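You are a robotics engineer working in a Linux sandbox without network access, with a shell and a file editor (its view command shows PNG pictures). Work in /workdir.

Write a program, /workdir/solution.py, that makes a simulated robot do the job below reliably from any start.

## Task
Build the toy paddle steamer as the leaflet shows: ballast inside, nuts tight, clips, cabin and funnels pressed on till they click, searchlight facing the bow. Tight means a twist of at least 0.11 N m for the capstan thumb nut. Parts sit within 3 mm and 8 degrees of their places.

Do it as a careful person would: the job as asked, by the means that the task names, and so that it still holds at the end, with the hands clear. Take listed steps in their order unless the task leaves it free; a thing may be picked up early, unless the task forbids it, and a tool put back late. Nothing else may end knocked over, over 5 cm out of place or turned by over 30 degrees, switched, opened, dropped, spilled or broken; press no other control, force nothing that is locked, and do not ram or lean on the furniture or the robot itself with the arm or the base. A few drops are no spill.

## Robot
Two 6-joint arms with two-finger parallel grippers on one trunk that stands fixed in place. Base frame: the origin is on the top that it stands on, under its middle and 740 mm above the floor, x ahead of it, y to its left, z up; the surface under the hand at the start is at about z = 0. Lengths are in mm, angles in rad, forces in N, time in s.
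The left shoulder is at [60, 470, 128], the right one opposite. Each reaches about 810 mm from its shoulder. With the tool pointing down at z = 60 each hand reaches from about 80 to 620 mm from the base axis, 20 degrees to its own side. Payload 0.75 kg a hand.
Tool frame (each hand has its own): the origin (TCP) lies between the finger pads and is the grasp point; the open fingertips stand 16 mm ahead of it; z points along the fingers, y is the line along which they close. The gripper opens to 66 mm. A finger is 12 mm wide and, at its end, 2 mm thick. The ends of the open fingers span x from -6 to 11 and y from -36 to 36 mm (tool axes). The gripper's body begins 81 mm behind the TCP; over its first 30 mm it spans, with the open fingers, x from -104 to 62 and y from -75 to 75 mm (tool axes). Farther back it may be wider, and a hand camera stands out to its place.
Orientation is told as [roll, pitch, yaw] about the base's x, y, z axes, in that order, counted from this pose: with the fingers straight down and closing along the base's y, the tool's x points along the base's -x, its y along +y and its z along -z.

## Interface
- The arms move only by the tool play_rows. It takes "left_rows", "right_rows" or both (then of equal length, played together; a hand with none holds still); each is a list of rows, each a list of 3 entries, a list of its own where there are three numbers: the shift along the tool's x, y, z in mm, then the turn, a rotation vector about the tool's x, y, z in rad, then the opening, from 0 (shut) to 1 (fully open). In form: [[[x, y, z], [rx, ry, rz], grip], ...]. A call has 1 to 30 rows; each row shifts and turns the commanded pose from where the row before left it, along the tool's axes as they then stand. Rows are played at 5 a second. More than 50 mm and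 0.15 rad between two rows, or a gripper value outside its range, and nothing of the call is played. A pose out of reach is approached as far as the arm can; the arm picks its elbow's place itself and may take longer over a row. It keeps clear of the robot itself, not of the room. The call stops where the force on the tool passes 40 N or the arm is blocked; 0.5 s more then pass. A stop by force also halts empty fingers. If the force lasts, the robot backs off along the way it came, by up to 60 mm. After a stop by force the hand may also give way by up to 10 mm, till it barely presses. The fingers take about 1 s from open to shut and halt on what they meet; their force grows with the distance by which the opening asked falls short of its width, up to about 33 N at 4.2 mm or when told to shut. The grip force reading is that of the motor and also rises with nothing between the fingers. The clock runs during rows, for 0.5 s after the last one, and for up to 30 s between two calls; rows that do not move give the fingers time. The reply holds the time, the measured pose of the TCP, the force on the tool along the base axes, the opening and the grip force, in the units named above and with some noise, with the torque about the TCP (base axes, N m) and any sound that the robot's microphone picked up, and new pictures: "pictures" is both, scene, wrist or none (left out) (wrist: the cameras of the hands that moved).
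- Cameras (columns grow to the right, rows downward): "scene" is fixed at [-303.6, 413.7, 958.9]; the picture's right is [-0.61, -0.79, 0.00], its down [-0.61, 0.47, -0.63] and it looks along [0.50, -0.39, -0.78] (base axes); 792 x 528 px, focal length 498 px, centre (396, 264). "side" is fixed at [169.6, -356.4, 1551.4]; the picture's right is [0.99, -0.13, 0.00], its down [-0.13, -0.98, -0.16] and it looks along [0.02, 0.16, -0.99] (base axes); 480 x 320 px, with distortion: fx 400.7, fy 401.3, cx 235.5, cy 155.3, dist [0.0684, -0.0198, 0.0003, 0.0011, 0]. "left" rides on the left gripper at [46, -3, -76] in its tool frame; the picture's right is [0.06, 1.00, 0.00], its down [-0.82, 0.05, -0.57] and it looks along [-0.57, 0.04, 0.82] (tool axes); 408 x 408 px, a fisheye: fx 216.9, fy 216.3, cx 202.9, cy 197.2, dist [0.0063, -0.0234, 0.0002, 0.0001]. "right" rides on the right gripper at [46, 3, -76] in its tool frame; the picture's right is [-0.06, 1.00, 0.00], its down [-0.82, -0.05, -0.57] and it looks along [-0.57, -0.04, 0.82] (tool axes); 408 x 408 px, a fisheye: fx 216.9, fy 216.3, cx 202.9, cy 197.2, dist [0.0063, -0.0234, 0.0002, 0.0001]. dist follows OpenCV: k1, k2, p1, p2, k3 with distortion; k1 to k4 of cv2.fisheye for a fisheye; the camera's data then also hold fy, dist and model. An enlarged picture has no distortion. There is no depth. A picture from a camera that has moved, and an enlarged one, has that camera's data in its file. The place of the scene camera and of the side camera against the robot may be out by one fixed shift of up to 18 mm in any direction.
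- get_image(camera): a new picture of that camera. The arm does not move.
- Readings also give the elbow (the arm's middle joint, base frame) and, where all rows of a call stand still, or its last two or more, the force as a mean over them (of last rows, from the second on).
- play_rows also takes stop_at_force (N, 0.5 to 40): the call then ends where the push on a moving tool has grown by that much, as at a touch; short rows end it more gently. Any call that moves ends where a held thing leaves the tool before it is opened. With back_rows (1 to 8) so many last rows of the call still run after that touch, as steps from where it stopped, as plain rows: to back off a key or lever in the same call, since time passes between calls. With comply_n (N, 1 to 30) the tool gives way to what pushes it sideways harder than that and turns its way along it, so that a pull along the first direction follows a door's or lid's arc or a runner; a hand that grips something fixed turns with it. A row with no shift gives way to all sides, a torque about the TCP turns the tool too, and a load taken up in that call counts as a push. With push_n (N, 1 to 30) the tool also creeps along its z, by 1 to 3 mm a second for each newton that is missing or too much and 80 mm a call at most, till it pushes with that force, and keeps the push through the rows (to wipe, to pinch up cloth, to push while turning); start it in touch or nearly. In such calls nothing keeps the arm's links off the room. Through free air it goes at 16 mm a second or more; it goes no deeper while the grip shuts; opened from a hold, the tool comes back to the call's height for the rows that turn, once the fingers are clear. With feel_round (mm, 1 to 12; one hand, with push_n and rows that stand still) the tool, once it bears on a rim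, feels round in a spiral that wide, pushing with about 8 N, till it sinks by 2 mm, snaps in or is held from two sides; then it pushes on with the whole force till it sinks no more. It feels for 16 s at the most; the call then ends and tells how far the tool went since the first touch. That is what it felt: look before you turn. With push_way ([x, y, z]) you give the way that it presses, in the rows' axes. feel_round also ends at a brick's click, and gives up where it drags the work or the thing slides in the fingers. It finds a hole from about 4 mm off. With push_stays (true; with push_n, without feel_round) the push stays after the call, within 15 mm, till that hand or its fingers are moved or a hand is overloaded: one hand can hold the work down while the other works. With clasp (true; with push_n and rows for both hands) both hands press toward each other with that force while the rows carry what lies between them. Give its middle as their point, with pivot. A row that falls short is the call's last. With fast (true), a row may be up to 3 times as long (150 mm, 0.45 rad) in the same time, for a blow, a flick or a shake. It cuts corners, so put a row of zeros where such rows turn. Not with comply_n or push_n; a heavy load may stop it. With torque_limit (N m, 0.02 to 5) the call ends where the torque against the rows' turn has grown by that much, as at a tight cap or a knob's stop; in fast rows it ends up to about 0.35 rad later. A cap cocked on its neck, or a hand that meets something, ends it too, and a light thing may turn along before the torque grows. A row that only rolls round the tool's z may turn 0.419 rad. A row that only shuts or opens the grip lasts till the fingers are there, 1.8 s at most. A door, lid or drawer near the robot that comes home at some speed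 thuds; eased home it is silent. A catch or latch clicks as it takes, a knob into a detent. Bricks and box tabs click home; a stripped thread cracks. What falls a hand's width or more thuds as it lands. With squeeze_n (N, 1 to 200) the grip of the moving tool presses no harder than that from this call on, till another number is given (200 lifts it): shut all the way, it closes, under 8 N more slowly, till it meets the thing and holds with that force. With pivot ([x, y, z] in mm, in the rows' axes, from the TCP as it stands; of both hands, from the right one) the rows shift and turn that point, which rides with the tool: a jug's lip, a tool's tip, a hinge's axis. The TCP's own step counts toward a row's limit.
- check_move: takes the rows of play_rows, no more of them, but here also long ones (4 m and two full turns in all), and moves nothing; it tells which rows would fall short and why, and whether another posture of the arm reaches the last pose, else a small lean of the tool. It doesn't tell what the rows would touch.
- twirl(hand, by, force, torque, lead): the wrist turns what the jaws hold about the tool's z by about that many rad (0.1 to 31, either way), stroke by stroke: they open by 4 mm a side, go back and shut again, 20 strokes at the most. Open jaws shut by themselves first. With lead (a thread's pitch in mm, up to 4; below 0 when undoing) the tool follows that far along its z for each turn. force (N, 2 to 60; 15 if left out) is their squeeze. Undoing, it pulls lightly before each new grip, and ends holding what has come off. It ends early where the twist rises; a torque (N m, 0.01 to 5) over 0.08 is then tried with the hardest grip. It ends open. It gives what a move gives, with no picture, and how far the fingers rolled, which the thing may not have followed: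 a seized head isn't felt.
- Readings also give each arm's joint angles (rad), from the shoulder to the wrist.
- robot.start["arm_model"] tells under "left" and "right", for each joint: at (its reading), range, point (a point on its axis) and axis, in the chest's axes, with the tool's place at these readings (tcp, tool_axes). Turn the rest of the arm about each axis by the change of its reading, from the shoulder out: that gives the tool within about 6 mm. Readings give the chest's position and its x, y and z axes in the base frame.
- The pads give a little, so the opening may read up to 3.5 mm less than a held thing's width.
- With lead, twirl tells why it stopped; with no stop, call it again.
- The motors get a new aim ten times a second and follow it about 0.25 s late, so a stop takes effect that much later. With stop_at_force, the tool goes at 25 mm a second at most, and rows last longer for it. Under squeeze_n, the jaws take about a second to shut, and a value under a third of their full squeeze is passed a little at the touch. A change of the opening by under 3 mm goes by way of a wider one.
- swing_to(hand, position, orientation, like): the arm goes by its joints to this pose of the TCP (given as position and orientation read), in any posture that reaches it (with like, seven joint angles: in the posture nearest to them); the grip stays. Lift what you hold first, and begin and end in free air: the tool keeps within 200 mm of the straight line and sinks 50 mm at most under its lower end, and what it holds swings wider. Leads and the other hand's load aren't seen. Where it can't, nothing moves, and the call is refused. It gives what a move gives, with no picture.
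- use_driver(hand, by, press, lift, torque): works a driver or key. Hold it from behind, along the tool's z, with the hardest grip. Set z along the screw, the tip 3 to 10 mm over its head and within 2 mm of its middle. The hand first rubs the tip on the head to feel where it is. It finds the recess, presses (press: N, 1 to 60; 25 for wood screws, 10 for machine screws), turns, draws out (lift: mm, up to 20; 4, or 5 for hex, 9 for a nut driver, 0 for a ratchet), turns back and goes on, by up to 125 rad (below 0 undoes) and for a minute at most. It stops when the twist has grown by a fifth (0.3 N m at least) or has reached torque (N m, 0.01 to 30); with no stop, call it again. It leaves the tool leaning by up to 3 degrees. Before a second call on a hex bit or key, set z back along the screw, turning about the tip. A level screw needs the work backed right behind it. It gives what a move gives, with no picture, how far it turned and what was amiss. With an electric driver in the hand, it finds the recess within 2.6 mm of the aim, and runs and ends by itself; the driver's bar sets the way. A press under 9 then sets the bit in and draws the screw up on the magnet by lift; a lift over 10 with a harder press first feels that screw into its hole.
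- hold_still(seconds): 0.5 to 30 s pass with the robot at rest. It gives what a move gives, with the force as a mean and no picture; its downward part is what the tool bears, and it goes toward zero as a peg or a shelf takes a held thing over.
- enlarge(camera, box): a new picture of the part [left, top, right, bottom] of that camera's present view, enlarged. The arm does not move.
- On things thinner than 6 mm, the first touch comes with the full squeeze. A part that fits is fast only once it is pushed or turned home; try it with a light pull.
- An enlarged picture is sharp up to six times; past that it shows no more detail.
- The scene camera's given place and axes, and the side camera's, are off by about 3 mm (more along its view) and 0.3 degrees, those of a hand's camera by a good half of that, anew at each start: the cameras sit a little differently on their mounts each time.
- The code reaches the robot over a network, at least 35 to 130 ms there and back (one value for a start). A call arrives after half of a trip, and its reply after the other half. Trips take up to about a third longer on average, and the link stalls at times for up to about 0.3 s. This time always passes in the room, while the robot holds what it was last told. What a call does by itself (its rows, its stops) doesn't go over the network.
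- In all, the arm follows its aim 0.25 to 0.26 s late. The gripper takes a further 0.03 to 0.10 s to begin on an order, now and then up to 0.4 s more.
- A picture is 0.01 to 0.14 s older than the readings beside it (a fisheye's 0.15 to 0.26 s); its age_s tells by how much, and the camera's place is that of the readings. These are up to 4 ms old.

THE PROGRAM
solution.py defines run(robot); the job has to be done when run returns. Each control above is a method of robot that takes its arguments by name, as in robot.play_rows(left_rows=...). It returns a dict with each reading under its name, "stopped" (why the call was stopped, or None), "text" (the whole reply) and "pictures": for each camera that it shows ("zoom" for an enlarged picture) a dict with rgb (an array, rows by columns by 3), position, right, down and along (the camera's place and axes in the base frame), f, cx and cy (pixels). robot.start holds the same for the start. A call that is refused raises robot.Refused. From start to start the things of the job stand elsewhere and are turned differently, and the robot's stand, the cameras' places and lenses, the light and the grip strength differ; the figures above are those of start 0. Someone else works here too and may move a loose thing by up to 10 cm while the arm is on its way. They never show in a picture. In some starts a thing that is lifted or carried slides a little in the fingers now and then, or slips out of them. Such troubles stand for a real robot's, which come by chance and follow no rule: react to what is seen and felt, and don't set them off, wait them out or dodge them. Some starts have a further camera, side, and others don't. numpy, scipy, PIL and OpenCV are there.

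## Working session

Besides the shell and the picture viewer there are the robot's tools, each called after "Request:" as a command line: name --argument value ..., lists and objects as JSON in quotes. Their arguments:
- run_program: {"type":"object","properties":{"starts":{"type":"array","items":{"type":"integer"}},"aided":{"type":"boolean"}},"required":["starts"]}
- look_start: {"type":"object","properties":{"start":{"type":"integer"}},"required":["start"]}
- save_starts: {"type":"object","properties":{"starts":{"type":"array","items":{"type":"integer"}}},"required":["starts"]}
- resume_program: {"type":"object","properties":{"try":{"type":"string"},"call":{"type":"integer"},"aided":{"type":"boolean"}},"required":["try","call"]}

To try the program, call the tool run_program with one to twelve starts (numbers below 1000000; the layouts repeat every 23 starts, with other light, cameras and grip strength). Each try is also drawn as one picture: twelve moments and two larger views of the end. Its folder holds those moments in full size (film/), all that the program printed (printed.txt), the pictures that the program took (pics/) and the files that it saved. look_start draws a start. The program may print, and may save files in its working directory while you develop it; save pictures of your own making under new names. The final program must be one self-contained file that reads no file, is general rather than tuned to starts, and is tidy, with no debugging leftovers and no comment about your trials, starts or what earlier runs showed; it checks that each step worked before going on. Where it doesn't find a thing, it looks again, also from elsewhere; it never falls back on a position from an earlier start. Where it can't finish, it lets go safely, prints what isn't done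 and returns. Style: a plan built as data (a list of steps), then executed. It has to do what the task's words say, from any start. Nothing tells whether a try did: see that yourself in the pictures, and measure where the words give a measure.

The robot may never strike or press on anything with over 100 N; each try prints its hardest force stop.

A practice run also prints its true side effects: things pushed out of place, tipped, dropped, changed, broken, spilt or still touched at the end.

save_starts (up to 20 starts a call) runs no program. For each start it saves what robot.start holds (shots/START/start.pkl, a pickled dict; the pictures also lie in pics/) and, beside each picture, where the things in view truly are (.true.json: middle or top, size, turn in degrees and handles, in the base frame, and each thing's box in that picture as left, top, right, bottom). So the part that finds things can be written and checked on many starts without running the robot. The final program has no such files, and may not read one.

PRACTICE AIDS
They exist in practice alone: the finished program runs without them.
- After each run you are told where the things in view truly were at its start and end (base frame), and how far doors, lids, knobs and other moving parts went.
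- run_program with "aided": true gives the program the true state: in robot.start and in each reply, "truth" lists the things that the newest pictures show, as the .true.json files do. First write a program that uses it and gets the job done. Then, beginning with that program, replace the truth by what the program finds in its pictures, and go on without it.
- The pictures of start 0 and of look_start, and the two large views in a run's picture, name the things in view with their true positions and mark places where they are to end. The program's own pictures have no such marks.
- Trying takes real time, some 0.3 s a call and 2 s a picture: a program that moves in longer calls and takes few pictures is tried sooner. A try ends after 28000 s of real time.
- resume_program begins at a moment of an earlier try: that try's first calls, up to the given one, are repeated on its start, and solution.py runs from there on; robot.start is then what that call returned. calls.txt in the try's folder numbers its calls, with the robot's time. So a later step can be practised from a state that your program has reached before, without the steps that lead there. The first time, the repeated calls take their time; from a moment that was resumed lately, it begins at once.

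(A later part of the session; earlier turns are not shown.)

```bash
cd /workdir && sed -n 128,180p src/b_models.py && cat src/c_vision.py
```

```text
    "hull tray": tray_mesh(*[block("grey", 40, 3, 4, 9, -62, y) for y in (60, 101)],
                           *[peg("grey", 2.5, 4, 12, -60, y, n=12) for y in (-18, -88)]),
    "fittings tray": tray_mesh(*[peg("grey", r, 4, z, x, y, n=16) for x, y, r, z in (
        (-35, 96, 8.5, 16), (-35, 32, 8.5, 16), (-35, -32, 7, 14), (-35, -96, 4, 14), (-105, -96, 2.5, 18),
        (-105, 96, 9, 11), (-105, 32, 9, 11), (35, -96, 10, 17))]),
    "leaflet": leaflet_mesh(),
}
POLE = Mesh(peg("black", 54, 0, 100, n=12), block("black", 170, 180, 630, 770, -115),
            lathe("black", [(28, 0), (28, 660), (0, 660)], place=pose((0, 0, 50), rot([0, -15 * DEG, 0])), n=12))
LINKS = [Mesh(peg("black", 115, -128, -100, n=12), peg("black", 85, -100, 50, n=12)), Mesh(block("black", 125, 125, -30, 330, -25)),
         Mesh(block("black", 95, 115, -30, 340)), Mesh(block("black", 190, 165, -230, -72, -18), block("black", 70, 140, -72, 20))]
FINGERS = finger_mesh(1), finger_mesh(-1)
FINGERTIPS = fingertip_mesh(1), fingertip_mesh(-1)
FINGER_LENGTH = 16.7


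class Kind:
    """How a kind of thing is told and gripped.

    order is that of its symmetry about z (0 if round). The jaws close over its width, along its y turned by
    each of the yaws; they touch it at the height and at x, that deep behind the fingertips.
    """

    def __init__(self, paint, order, width=0.0, height=0.0, deep=5.0, yaws=(0, 180), x=0.0, count=1, perch=0.0):
        self.paint, self.order, self.count, self.perch = paint, order, count, perch
        self.width, self.height, self.deep, self.yaws, self.x = width, height, deep, np.array(yaws) * DEG, x


ANY, SQUARELY = range(0, 360, 15), (0, 90, 180, 270)
KINDS = {
    "hull": Kind("blue", 1),
    "leaflet": Kind("white", 1),
    "hull tray": Kind("grey", 1),
    "fittings tray": Kind("grey", 1),
    "deck": Kind("tan", 1, 46.5, 10.5, 4.5, x=-10),
    "cabin": Kind("white", 1, 54.7, 24, 8),
    "paddle wheel": Kind("red", 2, 46, 52, 8),
    "funnel": Kind("red", 0, 17.4, 50, 8, ANY, count=2),
    "wheelhouse": Kind("white", 4, 36, 21, 6, SQUARELY),
    "roof": Kind("red", 4, 44, 9, 4.5, SQUARELY),
    "ballast": Kind("steel", 2, 30, 11, 6),
    "mast": Kind("brown", 0, 12, 42, 7, ANY),
    "searchlight": Kind("yellow", 1, 20.6, 10, 5, SQUARELY),
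    "clip": Kind("yellow", 2, 28, 11, 5, (90, 270), count=2),
    "crown": Kind("yellow", 8, 25, 11, 6, range(0, 360, 45), count=2),
    "nut": Kind("black", 0, 24, 20, 7, ANY, count=2),
    "basket": Kind("green", 0, 26, 9, 5, ANY),
    "life ring": Kind("orange", 0, 27.7, 3.8, 3.8, ANY, count=2, perch=7.0),
    "pennant": Kind("red", 1, 12, 12, 5),
}
PARTS = [name for name, kind in KINDS.items() if kind.width]


# ---------------------------------------------------------------- pictures and model fitting

TABLE = np.stack(np.meshgrid(np.arange(0.0, 730, 5), np.arange(-700.0, 701, 5), [0.0], indexing="ij"), axis=-1)[:, :, 0]
PAINTS = {   # ranges of View.colours, counted from the table's wood
    "wood": [(-0.5, 0.3), (-0.04, 0.07), (-0.12, 0.06)],
    "tan": [(-0.3, 0.45), (-0.09, 0.05), (-0.22, 0.06)],
    "grey": [(-0.6, 0.15), (-0.19, -0.09), (0.17, 0.33)],
    "white": [(-0.45, 1.0), (-0.18, -0.05), (0.12, 0.32)],
    "steel": [(-0.9, 0.7), (-0.19, 0.0), (0.06, 0.32)],
    "lens": [(-0.5, 1.0), (-0.2, 0.0), (-0.15, 0.32)],
    "glass": [(-0.5, 0.6), (-0.5, -0.18), (0.25, 0.6)],
    "black": [(-4.0, -0.42), (-0.22, 0.03), (-0.02, 0.4)],
    "any": [(-4.0, 0.3), (-0.5, 0.2), (-0.4, 0.7)],
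    "blue": [(-2.0, 0.4), (-1.0, -0.2), (0.36, 1.2)],
    "red": [(-2.0, 0.2), (0.28, 2.0), (-0.15, 0.4)],
    "orange": [(-0.8, 0.4), (0.18, 0.7), (-1.2, -0.14)],
    "brown": [(-1.3, -0.3), (0.07, 0.4), (-0.4, 0.06)],
    "yellow": [(-1.2, 0.4), (-0.1, 0.16), (-2.5, -0.3)],
    "green": [(-2.0, 0.1), (-1.5, -0.25), (-0.6, 0.05)],
}


class View:
    """A picture, its lens, and the camera's pose T."""

    def __init__(self, picture, wood=None):
        self.rgb, self.wood = np.asarray(picture["rgb"])[..., :3], wood
        axes = np.array([picture["right"], picture["down"], picture["along"]], float).T
        self.T = pose(picture["position"], Rotation.from_matrix(axes).as_matrix())
        self.focal = np.array([picture["f"], picture.get("fy", picture["f"])])
        self.centre = np.array([picture["cx"], picture["cy"]]) - 0.5
        self.model = picture.get("model")
        self.dist = picture.get("dist")
        self.size = np.array(self.rgb.shape[1::-1])
        self.cache = {}

    def lens(self, X):
        """Pixels of points given in the camera's frame."""
        if self.model == "fisheye":
            r = np.hypot(X[..., 0], X[..., 1]) + 1e-9
            angle = np.minimum(np.arctan2(r, X[..., 2]), 1.5)
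            bent = angle * (1 + sum(k * angle ** (2 * i + 2) for i, k in enumerate(self.dist)))
            flat = X[..., :2] * (bent / r)[..., None]
        else:
            flat = X[..., :2] / np.maximum(X[..., 2:], 1e-3)
            if self.model:
                r2 = np.minimum(np.sum(flat ** 2, axis=-1, keepdims=True), 1.0)
                flat = flat * (1 + self.dist[0] * r2 + self.dist[1] * r2 ** 2)
        return flat * self.focal + self.centre

    def project(self, points):
        return self.lens(apply(inv(self.T), points))

    def rays(self, pixels):
        pixels = np.asarray(pixels, float)
        flat = (pixels - self.centre) / self.focal
        for _ in range(6):
            if self.model == "fisheye":
                angle = norm(flat)[..., None]
                X = np.concatenate([unit(flat) * np.sin(angle), np.cos(angle)], axis=-1)
            else:
                X = np.concatenate([flat, np.ones_like(flat[..., :1])], axis=-1)
            flat = flat + (pixels - self.lens(X)) / self.focal
        return unit(X) @ self.T[:3, :3].T

    def on_level(self, pixels, z):
        rays = self.rays(pixels)
        return self.T[:3, 3] + rays * ((z - self.T[2, 3]) / np.minimum(rays[..., 2:], -1e-3))

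    def shows(self, pixels, margin=3):
        inside = np.all((pixels >= margin) & (pixels <= self.size - 1 - margin), axis=-1)
        return inside & (norm((pixels - self.centre) / self.focal) < 1.0) if self.model == "fisheye" else inside

    def scale(self, point):
        """Pixels per mm at a point."""
        X = apply(inv(self.T), point)
        return self.focal[0] / max(norm(X) if self.model == "fisheye" else X[2], 1.0)

    def box(self, points, margin):
        """The part of this picture to enlarge so as to see some points, with a margin in mm."""
        pixels = self.project(points)
        low, high = pixels.min(axis=0), pixels.max(axis=0)
        share = np.max((high - low + 2 * margin * self.scale(np.mean(points, axis=0))) / self.size)
        half = np.clip(share, 1 / 6, 1) * self.size / 2
        middle = np.clip((low + high) / 2, half, self.size - half)
        return [int(round(v)) for v in np.r_[middle - half, middle + half]]

    def crop(self, point, radius):
        """The part of this view within a radius (mm) of a point."""
        middle, half = self.project(point), 1.15 * radius * self.scale(point) + 4
        low = np.clip(middle - half, 0, self.size - 16).astype(int)
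        high = np.clip(middle + half, low + 16, self.size).astype(int)
        part = copy.copy(self)
        part.rgb, part.centre, part.size, part.cache = self.rgb[low[1]:high[1], low[0]:high[0]], self.centre - low, high - low, {}
        return part

    def shrunk(self, factor):
        if factor < 1.2:
            return self
        small = copy.copy(self)
        small.size, small.cache = np.maximum(np.round(self.size / factor).astype(int), 8), {}
        small.rgb = cv2.resize(self.rgb, tuple(small.size.tolist()), interpolation=cv2.INTER_AREA)
        ratio = small.size / self.size
        small.focal, small.centre = self.focal * ratio, (self.centre + 0.5) * ratio - 0.5
        return small

    def mixed(self, name, floor, mixture):
        if name not in self.cache:
            logs = np.log(cv2.GaussianBlur(self.rgb.astype(np.float32), (0, 0), 0.7) + floor)
            self.cache[name] = logs @ np.array(mixture, np.float32)
        return self.cache[name]

    @property
    def tones(self):
        """Log brightness and two colour contrasts for edges; colour weighs more, since shadows have none."""
        return self.mixed("tones", 25, [[0.33, 1.2, -0.6], [0.34, -1.2, -0.6], [0.33, 0, 1.2]])

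    @property
    def colours(self):
        """Log brightness, log red over green, log blue over green."""
        return self.mixed("colours", 4, [[0.33, 1, 0], [0.34, -1, -1], [0.33, 0, 1]])

    def paint(self, name):
        """How well each pixel fits a paint, or either of two, from 0 to 1."""
        if " or " in name:
            return np.maximum(*map(self.paint, name.split(" or ")))
        if name not in self.cache:
            low, high = np.float32(np.transpose(PAINTS[name]) + self.wood)
            off = np.maximum(np.maximum(low - self.colours, self.colours - high), 0)
            self.cache[name] = np.exp(-(off ** 2) @ np.float32([50, 500, 250]))
        return self.cache[name]

    def balance(self):
        """Take the table's wood, the warmest of what is bright there, as the colour reference of this camera."""
        small = self.shrunk(self.size[0] / 400)
        points = TABLE.reshape(-1, 3)[::7]
        pixels = small.project(points[norm(points - self.T[:3, 3]) < 2 * self.T[2, 3]])
        colours = sample(small.colours, pixels[small.shows(pixels)])
        colours = colours[colours[:, 0] > np.percentile(colours[:, 0], 90) - 0.55]
        warmth = colours[:, 1] - colours[:, 2]
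        self.wood = np.median(colours[warmth > np.percentile(warmth, 92) - 0.12], axis=0)
        return self.wood


def sample(image, pixels):
    count = pixels.size // 2
    rows = np.resize(pixels.astype(np.float32), (count // 256 + 1, 256, 2))
    values = cv2.remap(image, rows[..., 0], rows[..., 1], cv2.INTER_LINEAR, borderMode=cv2.BORDER_REPLICATE)
    return values.reshape((-1,) + image.shape[2:])[:count].reshape(pixels.shape[:-1] + image.shape[2:])


class Outline:
    """Points on the edges of posed bodies that a view can see, with their pixels and normals."""

    def __init__(self, view, bodies, screens=(), count=350):
        eye = view.T[:3, 3]
        start, run, piece, dent, rounding = [], [], [], [], []
        for mesh, T in bodies:
            sight = apply(inv(T), eye) - mesh.start
            left, right = np.sum(sight * mesh.left, axis=1) > 0, np.sum(sight * mesh.right, axis=1) > 0
            drawn = np.flatnonzero((left != right) | (mesh.sharp & left))
            start.append(apply(T, mesh.start[drawn]))
            run.append(mesh.run[drawn] @ T[:3, :3].T)
            piece.append(drawn)
            core = mesh.core[drawn]
            flank = unit(np.cross(sight[drawn], mesh.run[drawn]))
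            flank *= -np.sign(np.sum(flank * core, axis=1))[:, None]
            dent.append((core + np.where((left != right)[drawn, None], flank, -unit(core))) @ T[:3, :3].T)
            rounding.append(np.full((len(drawn), 1), mesh.rounding))
        start, run, piece, dent, rounding = (np.concatenate(v) for v in (start, run, piece, dent, rounding))
        a, b = view.project(start), view.project(start + run)
        length = norm(b - a) * (view.shows(a, -20) & view.shows(b, -20))
        total = np.r_[0, np.cumsum(length)]
        self.spacing = max(total[-1] / count, 2.0)
        marks = np.arange(self.spacing / 2, total[-1], self.spacing)
        i = np.searchsorted(total, marks) - 1
        part = (marks - total[i]) / length[i]
        points = start[i] + run[i] * part[:, None]
        rounded = points + dent[i] * rounding[i]
        pixels = view.project(rounded)
        seen = view.shows(pixels)
        for mesh, T in list(screens) + list(bodies):
            back = inv(T)
            seen[seen] = ~mesh.hides(apply(back, eye), apply(back, points[seen]))
        self.points, self.pixels = rounded[seen], pixels[seen]
        self.piece, self.part, self.dent = piece[i][seen], part[seen], dent[i][seen]
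        self.along = unit(b - a)[i][seen]
        self.normals = self.along[:, ::-1] * [1, -1]

    def sides(self):
        """Which of eight ways each point faces, away from the middle."""
        outward = self.normals * np.sign(np.sum(self.normals * (self.pixels - self.pixels.mean(axis=0)), axis=1))[:, None]
        return np.round(np.arctan2(outward[:, 1], outward[:, 0]) * 4 / PI).astype(int) % 8

    def contrasts(self, view, reach):
        """Offsets along each normal, and strengths, of the picture's strongest edges there."""
        steps = np.arange(-reach - 2, reach + 3)
        line = self.pixels[:, None] + self.normals[:, None] * steps[None, :, None]
        tones = sum(sample(view.tones, line + self.along[:, None] * k) for k in (-1.5, 0, 1.5)) / 3
        slope = norm(tones[:, 2:] - tones[:, :-2])
        before, here, after = slope[:, :-2], slope[:, 1:-1], slope[:, 2:]
        peak = here * ((here >= before) & (here > after))
        offset = steps[2:-2] + 0.5 * (before - after) / np.minimum(before - 2 * here + after, -1e-6)
        best = np.argsort(-peak, axis=1)[:, :4]
        return np.take_along_axis(offset, best, 1), np.take_along_axis(peak, best, 1)


def edge_weight(strength):
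    return strength ** 2 / (strength ** 2 + 0.07 ** 2)


def pull(offsets, strengths, moved, blur):
    """Softly match each outline point to its edges: where it is drawn to, and how firmly."""
    like = edge_weight(strengths) * np.sqrt(strengths / (strengths.max(axis=1, keepdims=True) + 1e-9))
    like = like * np.exp(-0.5 * np.minimum(((offsets - moved[:, None]) / blur) ** 2, 60))
    total = like.sum(axis=1)
    return np.sum(like * offsets, axis=1) / (total + 1e-12), total / (total + 0.25)


def motion_rows(view, outline, origin):
    """How far each outline point moves along its normal per step of its body about the origin."""
    grad = np.stack([np.sum((view.project(outline.points + 0.01 * e) - outline.pixels) * outline.normals, axis=1)
                     for e in np.eye(3)], axis=1) / 0.01
    return np.c_[grad, np.cross(outline.points - origin, grad)]


def firmness(xy, z, tilt, yaw):
    """Information matrix for these standard deviations (mm and degrees)."""
    return np.diag(1 / np.array([xy, xy, z, tilt * DEG, tilt * DEG, yaw * DEG]) ** 2)


def firmness_in(frame, origin, spreads):
    """Information about a body's origin, from standard deviations (mm and degrees) in another frame."""
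    A = np.kron(np.eye(2), frame[:3, :3].T)
    A[:3, 3:] = frame[:3, :3].T @ np.cross(np.eye(3), frame[:3, 3] - origin).T
    A /= (np.array(spreads) * [1, 1, 1, DEG, DEG, DEG])[:, None]
    return A.T @ A


class Fit:
    """A body's pose T from the edges in some views, with its information.

    support is the share of the outline that the pictures bear out; all_round weighs each of its sides alike.
    """

    def __init__(self, views, bodies, T, belief, prior=None, screens=(), reach=(3.0, 1.5, 0.8), count=350):
        prior = T if prior is None else prior
        self.support, self.all_round, self.seen, self.information = 0.0, 0.0, 0, np.zeros((6, 6))
        for width in reach:
            parts, sides = [], []
            for view in views:
                outline = Outline(view, [(mesh, T @ local) for mesh, local in bodies], screens, count)
                if len(outline.points) >= 8:
                    scale = view.scale(outline.points[np.argmin(norm(outline.points - view.T[:3, 3]))])
                    pixels = int(np.clip(np.ceil(width * scale), 3, 30))
                    parts.append((motion_rows(view, outline, T[:3, 3]), *outline.contrasts(view, pixels), pixels,
                                  np.hypot(0.35, 0.15 * scale), min(outline.spacing / 12, 1.0)))
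                    sides.append(outline.sides())
            if not parts:
                break
            step, away = np.zeros(6), gap(T, prior)
            for share in (0.5, 0.4, 0.3, 0.25, 0.2, 0.2):
                H, g, matches = np.zeros((6, 6)), np.zeros(6), []
                for J, offsets, strengths, pixels, noise, worth in parts:
                    aim, weight = pull(offsets, strengths, J @ step, max(share * pixels, 2 * noise))
                    matches.append(weight)
                    weight = weight * worth / noise ** 2
                    H += J.T @ (J * weight[:, None])
                    g += J.T @ (weight * aim)
                step = np.linalg.solve(H + belief, g + belief @ away)
            T = nudged(T, step)
            matches = np.concatenate(matches)
            self.support, self.seen, self.information = float(matches.mean() / 0.8), len(matches), H
            sides = np.concatenate(sides)
            shares = [matches[sides == side] for side in range(8)]
            self.all_round = float(np.mean([share.mean() for share in shares if len(share) > 0.02 * len(sides)]) / 0.8)
        self.T = T


def alone(mesh):
    return [(mesh, np.eye(4))]


def edge_maps(view):
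    """Edge strength in eight directions."""
    if "edges" not in view.cache:
        gx, gy = (cv2.Sobel(view.tones, cv2.CV_32F, *order) / 4 for order in ((1, 0), (0, 1)))
        xx, xy, yy = (np.sum(a * b, axis=2) for a, b in ((gx, gx), (gx, gy), (gy, gy)))
        view.cache["edges"] = maps = []
        for c, s in np.float32(circle(1, 16)[:8]):
            facing = np.maximum(c * c * xx + 2 * c * s * xy + s * s * yy, 0)
            maps.append(cv2.GaussianBlur(edge_weight(np.sqrt(facing)) * (facing / (xx + yy + 1e-9)) ** 3, (0, 0), 0.7))
    return view.cache["edges"]


def facing_spots(view, mesh, T, count):
    """Points on a body's faces that are turned to the camera, with their paints."""
    sight = unit(apply(inv(T), view.T[:3, 3]) - mesh.spots)
    chosen = np.flatnonzero(np.sum(sight * mesh.spot_normals, axis=1) > np.linspace(0, 7, len(sight)) % 1)[:count]
    return apply(T, mesh.spots[chosen]), mesh.spot_paint[chosen]


def in_sight(view, points, screens):
    seen = view.shows(view.project(points), 1)
    for mesh, T in screens:
        back = inv(T)
        seen[seen] = ~mesh.hides(apply(back, view.T[:3, 3]), apply(back, points[seen]))
    return seen


def paint_match(view, mesh, T, screens=()):
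    """How well the picture shows the body's paints, and which share of the body is in sight."""
    points, paints = facing_spots(view, mesh, T, 80)
    seen = in_sight(view, points, screens)
    if not seen.any():
        return 0.0, 0.0
    pixels, paints = view.project(points[seen]), paints[seen]
    total = sum(sample(view.paint(name), pixels[paints == name]).sum() for name in set(paints))
    return float(total / len(pixels)), float(seen.mean())


def spill(view, mesh, T, paint):
    """How much of the picture just outside the body has this paint too."""
    pixels = view.project(apply(T, mesh.points))
    ways = circle(1, 32)
    halo = pixels[np.argmax(pixels @ ways.T, axis=0)] + ways * 3 * view.scale(T[:3, 3])
    return float(sample(view.paint(paint), (halo + np.roll(halo, 1, axis=0)) / 2).mean())


def slide(view, mesh, poses, radius, peaks=1, rivals=1):
    """Slide poses level by up to radius (mm). For each peak of edge and paint match, the best (score, pose)."""
    middle, grain = apply(poses[0], mesh.middle), max(mesh.radius / 25, 0.8)
    view = view.crop(middle, radius + mesh.radius).shrunk(grain * view.scale(middle))
    r = int(min(radius * view.scale(middle), 100)) + 1
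    maps = dict(enumerate(edge_maps(view)), **{name: view.paint(name) for name in set(mesh.spot_paint)})
    maps = {key: np.pad(image, 2 * r) for key, image in maps.items()}

    def mean_shifted(keys, pixels):
        inside = view.shows(pixels, -r)
        cells = np.round(pixels[inside]).astype(int) + r
        return sum((maps[key][v:v + 2 * r + 1, u:u + 2 * r + 1] for key, (u, v) in zip(keys[inside], cells)),
                   np.zeros((2 * r + 1, 2 * r + 1), np.float32)) / max(len(cells), 0.6 * len(pixels), 8)

    wide = copy.copy(view)
    wide.centre, wide.size = view.centre + r, view.size + 2 * r
    scores = []
    for T in poses:
        outline = Outline(wide, [(mesh, T)], count=120)
        bins = np.round(np.arctan2(outline.normals[:, 1], outline.normals[:, 0]) * 8 / PI).astype(int) % 8
        points, paints = facing_spots(view, mesh, T, 40)
        scores.append(mean_shifted(bins, outline.pixels - r) * (0.2 + 0.8 * mean_shifted(paints, view.project(points))))
    scores, found = np.array(scores), []
    near = int(0.5 * mesh.radius * view.scale(middle)) + 1
    for _ in range(peaks):
        v, u = np.unravel_index(np.argmax(scores.max(axis=0)), scores.shape[1:])
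        low = np.maximum([v - near, u - near], 0)
        patch, rank = scores[:, low[0]:v + near + 1, low[1]:u + near + 1], []
        best = patch.max(axis=(1, 2))
        tops = np.flatnonzero((best >= np.roll(best, 1)) & (best >= np.roll(best, -1)))
        for k in tops[np.argsort(-best[tops])][:rivals]:
            moved = (low + np.unravel_index(np.argmax(patch[k]), patch[k].shape))[::-1] - r
            centre = apply(poses[k], mesh.middle)
            shift = view.on_level(view.project(centre) + moved, centre[2]) - centre
            rank.append((float(best[k]), pose(poses[k][:3, 3] + shift, poses[k][:3, :3])))
        found.append(rank)
        patch[:] = 0
    return found
```

```bash
cd /workdir && cat src/e_search.py src/f_bench.py
```

```text
# ---------------------------------------------------------------- finding things in pictures

class Thing:
    """Something on the table at pose T. A fitted part also has its place in the boat's frame."""

    def __init__(self, name, T, score=1.0):
        self.name, self.mesh, self.T, self.score = name, MESHES[name], T, score
        self.place = None

    @property
    def body(self):
        return self.mesh, self.T

    @property
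    def screen(self):
        """The body as it hides others; a tray is sunk a little, lest its floor hide what stands on it."""
        return self.mesh, lifted(self.T, -3.5 if self.name.endswith("tray") else 0)

    @property
    def middle(self):
        return apply(self.T, self.mesh.middle)

    def distance(self, points):
        """From points to the boxes round this thing; below 0 inside."""
        local = apply(inv(self.T), points)[..., None, :]
        out = np.maximum(self.mesh.boxes[:, 0] - local, local - self.mesh.boxes[:, 1])
        return (norm(np.maximum(out, 0)) + np.minimum(out.max(axis=-1), 0)).min(axis=-1)

    def overlaps(self, other):
        return any(np.mean(a.distance(apply(b.T, b.mesh.spots[:60])) < -1.5) > 0.15 for a, b in ((self, other), (other, self)))


def floor_level(point, things):
    for thing in things:
        if thing.name.endswith("tray") and np.all(np.abs(apply(inv(thing.T), point)[:2]) < (151, 136)):
            return 4.0
    return 0.0


def turnings(name):
    """Upright attitudes of a kind of thing that look different."""
    order = KINDS[name].order
    if name in ("leaflet", "hull tray", "fittings tray"):
        return [at(yaw=a * DEG) for a in range(-20, 21, 5)]
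    return [at(yaw=a * DEG) for a in np.arange(0, 360 / order, 7.5)] if order else [at()]


def places_to_try(view, name, things, screens, region):
    """Points at the height of the thing's middle round which the picture shows its paint."""
    kind, mesh = KINDS[name], MESHES[name]
    grid = TABLE.reshape(-1, 3) + mesh.middle[2] * UP
    if region is not None:
        grid = grid[norm(grid[:, :2] - region[0][:2]) < region[1]]
    grid = grid[view.shows(view.project(grid), 0)]
    if not len(grid):
        return grid
    small = view.cache.setdefault("small", view.shrunk(np.median([view.scale(p) for p in grid[::97]]) / 0.7))
    pixels, scale = small.project(grid), small.scale(np.median(grid, axis=0))
    paint = small.paint(kind.paint)
    if kind.paint == "black":
        size = 2 * int(22 * scale) + 1
        paint = paint - cv2.morphologyEx(paint, cv2.MORPH_OPEN, np.ones((size, size)))
    if kind.paint == "tan":
        size = 2 * int(90 * scale) + 1
        paint = paint * np.minimum(3 * cv2.blur(small.paint("grey"), (size, size)), 1)
    size = 2 * int(np.ptp(mesh.points, axis=0).min() / 4 * scale) + 1
    grid = grid[sample(cv2.blur(paint, (size, size)), pixels) > 0.4]
    if kind.paint in ("white", "steel"):
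        size = 2 * int(mesh.radius / 2 * scale) + 1
        grid = grid[sample(cv2.blur(sum(edge_maps(small)), (size, size)), small.project(grid)) > 0.12]
    return grid[in_sight(view, grid, screens)]


def judge(view, name, T, screens, floor, belief=firmness(8, 2, 1.5, 8)):
    """Fit a guess to the picture; the thing's score tells how well edges and paint agree."""
    mesh = MESHES[name]
    middle, grain = apply(T, mesh.middle), max(mesh.radius / 25, 0.8)
    part = view.crop(middle, mesh.radius + 4 * grain).shrunk(view.scale(middle) * grain / 2.5)
    fit = Fit([part], alone(mesh), T, belief, screens=screens, reach=(2.5 * grain, grain), count=200)
    paint, share = paint_match(part, mesh, fit.T, screens)
    if KINDS[name].paint in ("red", "yellow", "black"):
        paint *= 1 - 0.7 * spill(part, mesh, fit.T, KINDS[name].paint)
    if name == "ballast":
        paint *= min(0.3 + spill(part, mesh, fit.T, "wood or grey" if floor else "wood"), 1.0)
    return Thing(name, fit.T, min(fit.support, fit.all_round, 1.0) * paint * min(share / 0.6, 1.0))


def hunt(view, name, things, screens=(), region=None, attitudes=None):
    """Likely poses of a kind of thing in a view, apart from the things that are known."""
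    mesh, found = MESHES[name], []
    screens = list(screens) + [thing.screen for thing in things]
    seeds = places_to_try(view, name, things, screens, region)
    while len(seeds):
        reach = max(0.09 * norm(seeds[0] - view.T[:3, 3]), mesh.radius)
        near = seeds[norm(seeds - seeds[0]) < 1.6 * reach]
        middle = (near.min(axis=0) + near.max(axis=0)) / 2
        radius = np.abs(near - middle).max() + 0.3 * mesh.radius + 4
        seeds = seeds[norm(seeds - seeds[0]) >= 1.6 * reach]
        poses = []
        for A in attitudes or turnings(name):
            points = apply(A, mesh.points)
            foot = np.r_[apply(A, mesh.middle)[:2], points[:, 2].min()]
            poses.append(at(*middle[:2], floor_level(middle, things) + KINDS[name].perch) @ at(*-foot) @ A)
        for rank in slide(view, mesh, poses, radius, peaks=2 if radius > mesh.radius else 1, rivals=3):
            tried = [judge(view, name, T, screens, floor_level(T[:3, 3], things))
                     for score, T in rank if score > max(0.1, 0.7 * rank[0][0])]
            found += sorted(tried, key=lambda thing: -thing.score)[:1]
    kept = []
    for thing in sorted(found, key=lambda thing: -thing.score):
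        if not any(norm(thing.middle - other.middle) < mesh.radius for other in kept) \
                and not any(thing.overlaps(other) for other in things if not other.name.endswith("tray")):
            kept.append(thing)
    return kept


# ---------------------------------------------------------------- what is where, and the ways round it

POSTS = np.array([(0, 0, 52, 45), (0, 0, 42, 100), (-15, 0, 24, 500),      # the robot's own: x, y, radius, top
                  (60, 470, 112, 25), (60, 470, 75, 190), (60, -470, 112, 25), (60, -470, 75, 190)], float)
ALCOVE = np.array([[-420.0, -312.0], [375.0, 988.0]])   # the table's corners, between walls, from the fittings tray
SHELF_HEIGHT = 640.0
SURE = 0.68
LEANS = np.array([0, 10, -10, 20, -20, 30, -30, 40, -40, 50, -50]) * DEG


def distance_to(cells):
    """How far each cell of the table is from the nearest of these, in mm."""
    return 5 * np.minimum(cv2.distanceTransform((~cells).astype(np.uint8), cv2.DIST_L2, 3), 200)


def hand_balls(opening):
    """Balls (x, y, z, radius in the tool's frame) that cover the hand."""
    sections = [(16.7, -1.5, 9, 0, 1, 0), (9, -4.5, 10.5, 0.7, 5, 0.3), (0, -8, 12, 1.5, 10, 1), (-10, -11, 13, 3, 15, 2),
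                (-23, -15, 15, 5, 21, 3), (-38, -22, 25, 6, 24, 4), (-55, -28, 28, 7, 28, 6)]
    fingers = [(x, side * (opening / 2 + y), z, r) for z, x0, x1, y0, y1, r in sections
               for x in np.linspace(x0, x1, 3 if z > -20 else 4) for y in (y0, y1) for side in (1, -1)]
    body = [(x, y, -89, 14) for x in np.linspace(-27, 54, 5) for y in np.linspace(-67, 67, 8)]
    bump = [(x, y, -97, 16) for x in (-50, -72, -94) for y in (-18, 0, 18)]
    return np.array(fingers + body + bump + [(52, 0, -84, 22), (0, 0, -135, 50), (0, 0, -200, 45)])


def grasp_pose(name, yaw, lean):
    """The tool's pose in the frame of a part that it holds."""
    kind = KINDS[name]
    pad = 0.0 if name == "nut" else 3.0
    return at(kind.x, 0, kind.height, yaw) @ pose(axes=rot([0, lean, 0]) @ DOWNWARD) @ at(-pad, 0, kind.deep - FINGER_LENGTH)


def roomy_opening(name):
    return min(KINDS[name].width + (8 if name == "ballast" else 11), FULL_OPENING)


def variants(name):
    """Turns about z that leave a part as it is."""
    order = 24 if name == "crown" else KINDS[name].order or 24
    return np.array([at(yaw=k * 2 * PI / order) for k in range(order)])


class Bench:
    """The things on the table, and which of its cells have been seen bare."""

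    def __init__(self):
        self.things, self.walls = [], np.array([[-100.0, -570.0], [670.0, 570.0]])
        self.bare = np.zeros(TABLE.shape[:2], bool)
        self.clutter = np.full(TABLE.shape[:2], 999.0, np.float32)

    def named(self, name):
        return [thing for thing in self.things if thing.name == name]

    def loose(self):
        return [thing for thing in self.things if thing.name in PARTS and thing.place is None]

    def screens(self, without=()):
        return [thing.screen for thing in self.things if thing not in without and thing.score >= 0.5]

    def wanted(self):
        return [name for name in PARTS if sum(thing.score >= SURE for thing in self.named(name)) < KINDS[name].count]

    def likeliest(self, name):
        """The loose parts of a kind, without the rivals that are left over."""
        ranked = sorted(self.named(name), key=lambda thing: (thing.place is None, -thing.score))
        return [thing for thing in ranked[:KINDS[name].count] if thing.place is None]

    def search(self, view, screens=(), region=None, names=None):
        """Look for the parts that are missing or in doubt, large ones first; the likeliest and one rival are kept."""
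        names = self.wanted() if names is None else names
        for group in (PARTS[:4], PARTS[4:]):
            sure = [thing for thing in self.things if thing.score >= SURE]
            found = [thing for name in group if name in names for thing in hunt(view, name, sure, screens, region)
                     if self.to_posts(thing.middle) > 0 and self.to_walls(thing.middle) > 20]
            doubtful = [thing for thing in self.things if thing.score < SURE]
            self.things = sure
            for thing in sorted(found + doubtful, key=lambda thing: -thing.score):
                kin = self.named(thing.name)
                needed = len(kin) < KINDS[thing.name].count
                rival = len(kin) == KINDS[thing.name].count and thing.score > max(0.55, min(other.score for other in kin) - 0.15)
                if thing.score > 0.4 and (needed or rival) and not any(
                        thing.overlaps(other) for other in self.things if not other.name.endswith("tray")):
                    self.things.append(thing)

    def mark_bare(self, view, screens=()):
        on_tray = np.zeros(self.bare.shape, bool)
        for tray in self.named("hull tray") + self.named("fittings tray"):
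            on_tray |= np.all(np.abs(apply(inv(tray.T), TABLE)[..., :2]) < (156, 141), axis=-1)
        small = view.shrunk(view.size[0] / 800)
        pixels = small.project(TABLE)
        wood, grey = (sample(small.paint(name), pixels) > 0.3 for name in ("wood", "grey"))
        bare = (wood | (grey & on_tray & (sample(small.paint("black"), pixels) < 0.9))) & small.shows(pixels)
        bare &= norm(TABLE - view.T[:3, 3]) < 2 * view.T[2, 3]
        bare[bare] = in_sight(view, TABLE[bare], screens)
        self.bare |= bare

    def unexplained(self, margin, least):
        """Patches, at least so many cells wide, that were neither seen bare nor lie at a known thing."""
        cells = ~self.bare & (self.clearance(TABLE + UP * 12, trays=False, clutter=False, doubts=False) > margin)
        return cv2.morphologyEx(cells.astype(np.uint8), cv2.MORPH_OPEN, np.ones((least, least))) > 0

    def mark_clutter(self):
        """Whatever else stands at the back of the table is taken to be tall."""
        self.clutter = distance_to(self.unexplained(25, 6) & (TABLE[..., 0] > self.walls[1, 0] - 125))

    def to_walls(self, points):
        return np.minimum((self.walls[1] - points[..., :2]).min(axis=-1), points[..., 1] - self.walls[0, 1])

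    @staticmethod
    def to_posts(points):
        return np.min([np.maximum(norm(points[..., :2] - (x, y)) - radius, points[..., 2] - top) for x, y, radius, top in POSTS], axis=0)

    def elbow_room(self, arm, q):
        return self.to_walls(arm.chain.elbow_corners(q)).min(axis=-1) - 32

    def clearance(self, points, without=(), trays=True, clutter=True, doubts=True):
        """The distance from points to the nearest thing, post or wall; exact up to 60 mm."""
        flat = points.reshape(-1, 3)
        room = np.min([self.to_walls(flat), self.to_posts(flat), SHELF_HEIGHT - flat[:, 2]], axis=0)
        if clutter:
            cells = (flat[:, 1::-1] - TABLE[0, 0, 1::-1]) / 5
            room = np.minimum(room, np.maximum(sample(self.clutter, cells) - 5, flat[:, 2] - 170))
        for thing in self.things:
            if thing in without or (thing.name.endswith("tray") and not trays) or (thing.score < SURE and not doubts):
                continue
            local = apply(inv(thing.T), flat)
            low, high = thing.mesh.boxes[:, 0].min(axis=0), thing.mesh.boxes[:, 1].max(axis=0)
            near = np.flatnonzero(norm(np.maximum(np.maximum(low - local, local - high), 0)) < np.minimum(room, 60))
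            room[near] = np.minimum(room[near], thing.distance(flat[near]))
        return room.reshape(points.shape[:-1])

    def margins(self, tools, balls, without=()):
        """For each tool pose, the room that each ball has."""
        points = balls[:, :3] @ np.swapaxes(tools[..., :3, :3], -1, -2) + tools[..., None, :3, 3]
        return np.minimum(self.clearance(points, without), points[..., 2] + 2) - balls[:, 3]

    def costs(self, arm, tools, opening, rise, without=()):
        """How awkward it is to come down onto each tool pose: near the joints' limits, or near things."""
        tools = np.array(tools)
        flat = tools.reshape(-1, 4, 4)
        stages = np.repeat(flat[:, None], 3, axis=1)
        stages[..., 2, 3] += [0, min(rise, 25), rise]
        q = arm.chain.solve(stages)
        room = np.minimum(arm.chain.room(q), np.nan_to_num(self.elbow_room(arm, q)) / 150).min(axis=1)
        cost = np.where(room > 0.03, (np.maximum(0.3 - room, 0) / 0.15) ** 2, np.inf)
        fit = np.flatnonzero(np.isfinite(cost))
        if len(fit):
            balls = hand_balls(opening)
            margin = self.margins(stages[fit, :2], balls, without).min(axis=1)
            wanted = 3 + 0.7 * np.minimum(balls[:, 3], 10)
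            cost[fit] += np.sum(0.4 * np.clip(1 - margin / wanted, 0, 1) ** 2 + 3 * np.maximum(-margin, 0), axis=1)
            cost[fit] += 0.03 * q[fit, 0, 5] ** 2
        return cost.reshape(tools.shape[:-2])

    def grasp_costs(self, arm, name, T, rise, without=(), leans=LEANS):
        """Costs by lean and yaw of holding a part at pose T."""
        grasps = np.array([[grasp_pose(name, yaw, lean) for yaw in KINDS[name].yaws] for lean in leans])
        return self.costs(arm, T @ grasps, roomy_opening(name), rise, without) + (leans[:, None] / (20 * DEG)) ** 2

    def route(self, arm, goal, load=None):
        """Joint angles from here to the goal, as low as leaves room for the hand and what it carries."""
        balls = hand_balls(FULL_OPENING)[::2]
        balls = balls if load is None else np.r_[balls, load]
        start, best = arm.q, None
        ends = self.margins(arm.chain.forward(np.array([start, goal])), balls).min(axis=1)
        for swing_in, height, pull_in in itertools.product((0, 1), (0, 150, 190, 230, 270, 310, 350), (1.0, 0.8, 1.4)):
            corners = [raised(arm.chain, q, height, pull_in) for q in (start, goal)]
            inward = [q + (np.clip(q[0], *sorted(-np.sign(arm.chain.shoulder[1]) * np.array([0.35, 1.0]))) - q[0]) * np.eye(6)[0]
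                      for q in corners]
            corners = [start, corners[0], *inward * swing_in, corners[1], goal]
            legs = [steps(arm.chain, a, b) for a, b in zip(corners, corners[1:])]
            path = np.concatenate([steps(arm.chain, a, b, 0.5) for a, b in zip(corners, corners[1:])])
            tools = arm.chain.forward(path)
            away = norm(tools[:, None, :2, 3] - arm.chain.forward(np.array([start, goal]))[:, :2, 3])
            lowest = (tools[:, 2:3, :3] @ balls[:, :3].T)[:, 0].min(axis=1) + tools[:, 2, 3]
            needed = np.minimum(np.min(ends - 4 + 0.5 * away, axis=1), 25)
            spare = min(np.min(self.margins(tools, balls).min(axis=1) - needed),
                        np.min(lowest - np.minimum(1.2 * away.min(axis=1), 100)),
                        3 * (self.elbow_room(arm, path).min() - min(self.elbow_room(arm, np.array([start, goal])).min() - 2, 10)))
            if best is None or spare > best[0]:
                best = spare, np.concatenate([np.r_[leg, leg[-1:]] for leg, a in zip(legs, corners) if norm(leg[-1] - a) > 1e-6] or legs)
            if spare >= 0:
                break
        if best[0] < 0: log("route", spare=best[0], start=start, goal=goal, side=arm.side)  # dev
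        if best[0] < -20:
            raise Trouble("there is no clear way for the arm")
        return best[1]

    def viewpoints(self, arm, point, distance, leans=(0, 15, -15, 30, -30, 45, -45)):
        """Joint angles from which the hand's camera sees a point beyond the fingertips, and their leans."""
        turns = [(yaw, lean * DEG) for lean in leans for yaw in np.arange(16) * PI / 8]
        stand_off = at(*(-arm.mount[:3, 3] - distance * unit(np.array([-0.08, 0, 1]))))
        tools = np.array([at(*point, yaw) @ pose(axes=rot([0, lean, 0]) @ DOWNWARD) @ stand_off for yaw, lean in turns])
        q = arm.chain.solve(tools)
        fit = np.flatnonzero((arm.chain.room(q) > 0.08) & (self.elbow_room(arm, q) > 15))
        fit = fit[self.margins(tools[fit], hand_balls(FULL_OPENING)).min(axis=1) > 30] if len(fit) else fit
        return q[fit], np.abs(turns)[fit, 1]

    def relay_spots(self, thing, arms):
        """Bare places on the table, clear of things, that these arms reach; the best first."""
        grid = TABLE[16:110:2, ::2].reshape(-1, 3)
        radius = norm(thing.mesh.points[:, :2]).max()
        unseen = distance_to(self.unexplained(10, 4))[16:110:2, ::2].ravel()
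        levels = np.zeros(len(grid))
        for tray in self.named("hull tray") + self.named("fittings tray"):
            levels[np.all(np.abs(apply(inv(tray.T), grid)[:, :2]) < (151, 136), axis=1)] = 4
        grid = grid + levels[:, None] * UP
        level = copy.copy(self)
        level.things = [other for other in self.things if other is not thing]
        room = np.minimum(level.side_room(grid), unseen) - radius
        reach = np.array([norm(grid[:, :2] - arm.chain.shoulder[:2]) for arm in arms])
        worth = np.minimum(room, 45) - 0.4 * np.maximum(reach.max(axis=0) - 490, 0) - 0.4 * np.maximum(260 - reach.min(axis=0), 0)
        worth = worth - 0.01 * norm(grid - thing.T[:3, 3]) - 1000 * (room < 6)
        spots = []
        while len(spots) < 5 and worth.max() > -100:
            spots.append(grid[np.argmax(worth)])
            worth[norm(grid - spots[-1]) < 45] = -1000
        return spots

    def side_room(self, points):
        """The level distance from points on a floor to whatever stands on it."""
        room = np.minimum(self.to_walls(points) - 60, self.to_posts(points))
        for thing in self.things:
            boxes = thing.mesh.boxes[thing.mesh.boxes[:, 1, 2] > 5] if thing.name.endswith("tray") else thing.mesh.boxes
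            local = apply(inv(thing.T), points)[:, None, :2]
            out = np.maximum(np.maximum(boxes[:, 0, :2] - local, local - boxes[:, 1, :2]), 0)
            room = np.minimum(room, norm(out).min(axis=1))
        return room


def raised(chain, q, height, pull_in):
    """The posture with the tool lifted to a height, and its reach scaled as asked or as far as needed."""
    T = chain.forward(q)
    if T[2, 3] >= height and pull_in == 1:
        return q
    out = (T[:3, 3] - chain.shoulder) * [1, 1, 0]
    for share in np.arange(np.clip(pull_in, min(280 / norm(out), 1), max(400 / norm(out), 1)), 0.5, -0.04):
        lift = chain.solve(pose(T[:3, 3] - (1 - share) * out + max(height - T[2, 3], 0) * UP, T[:3, :3]), q)
        if chain.room(lift) > min(chain.room(q), 0.1) - 0.03:
            return lift
    return q - [0, 0.3, 0, 0, 0, 0]


def steps(chain, a, b, share=1.0):
    """Joint angles from a to b, without a, no farther apart than a share of the longest row."""
    tools = chain.forward(np.linspace(a, b, 9))
    length = max(norm(np.diff(tools[:, :3, 3], axis=0)).max() / 44, norm(np.diff(tools[:, :3, :3], axis=0).reshape(8, 9)).max() / 0.195)
    return np.linspace(a, b, int(8 * length / share) + 2)[1:]
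```

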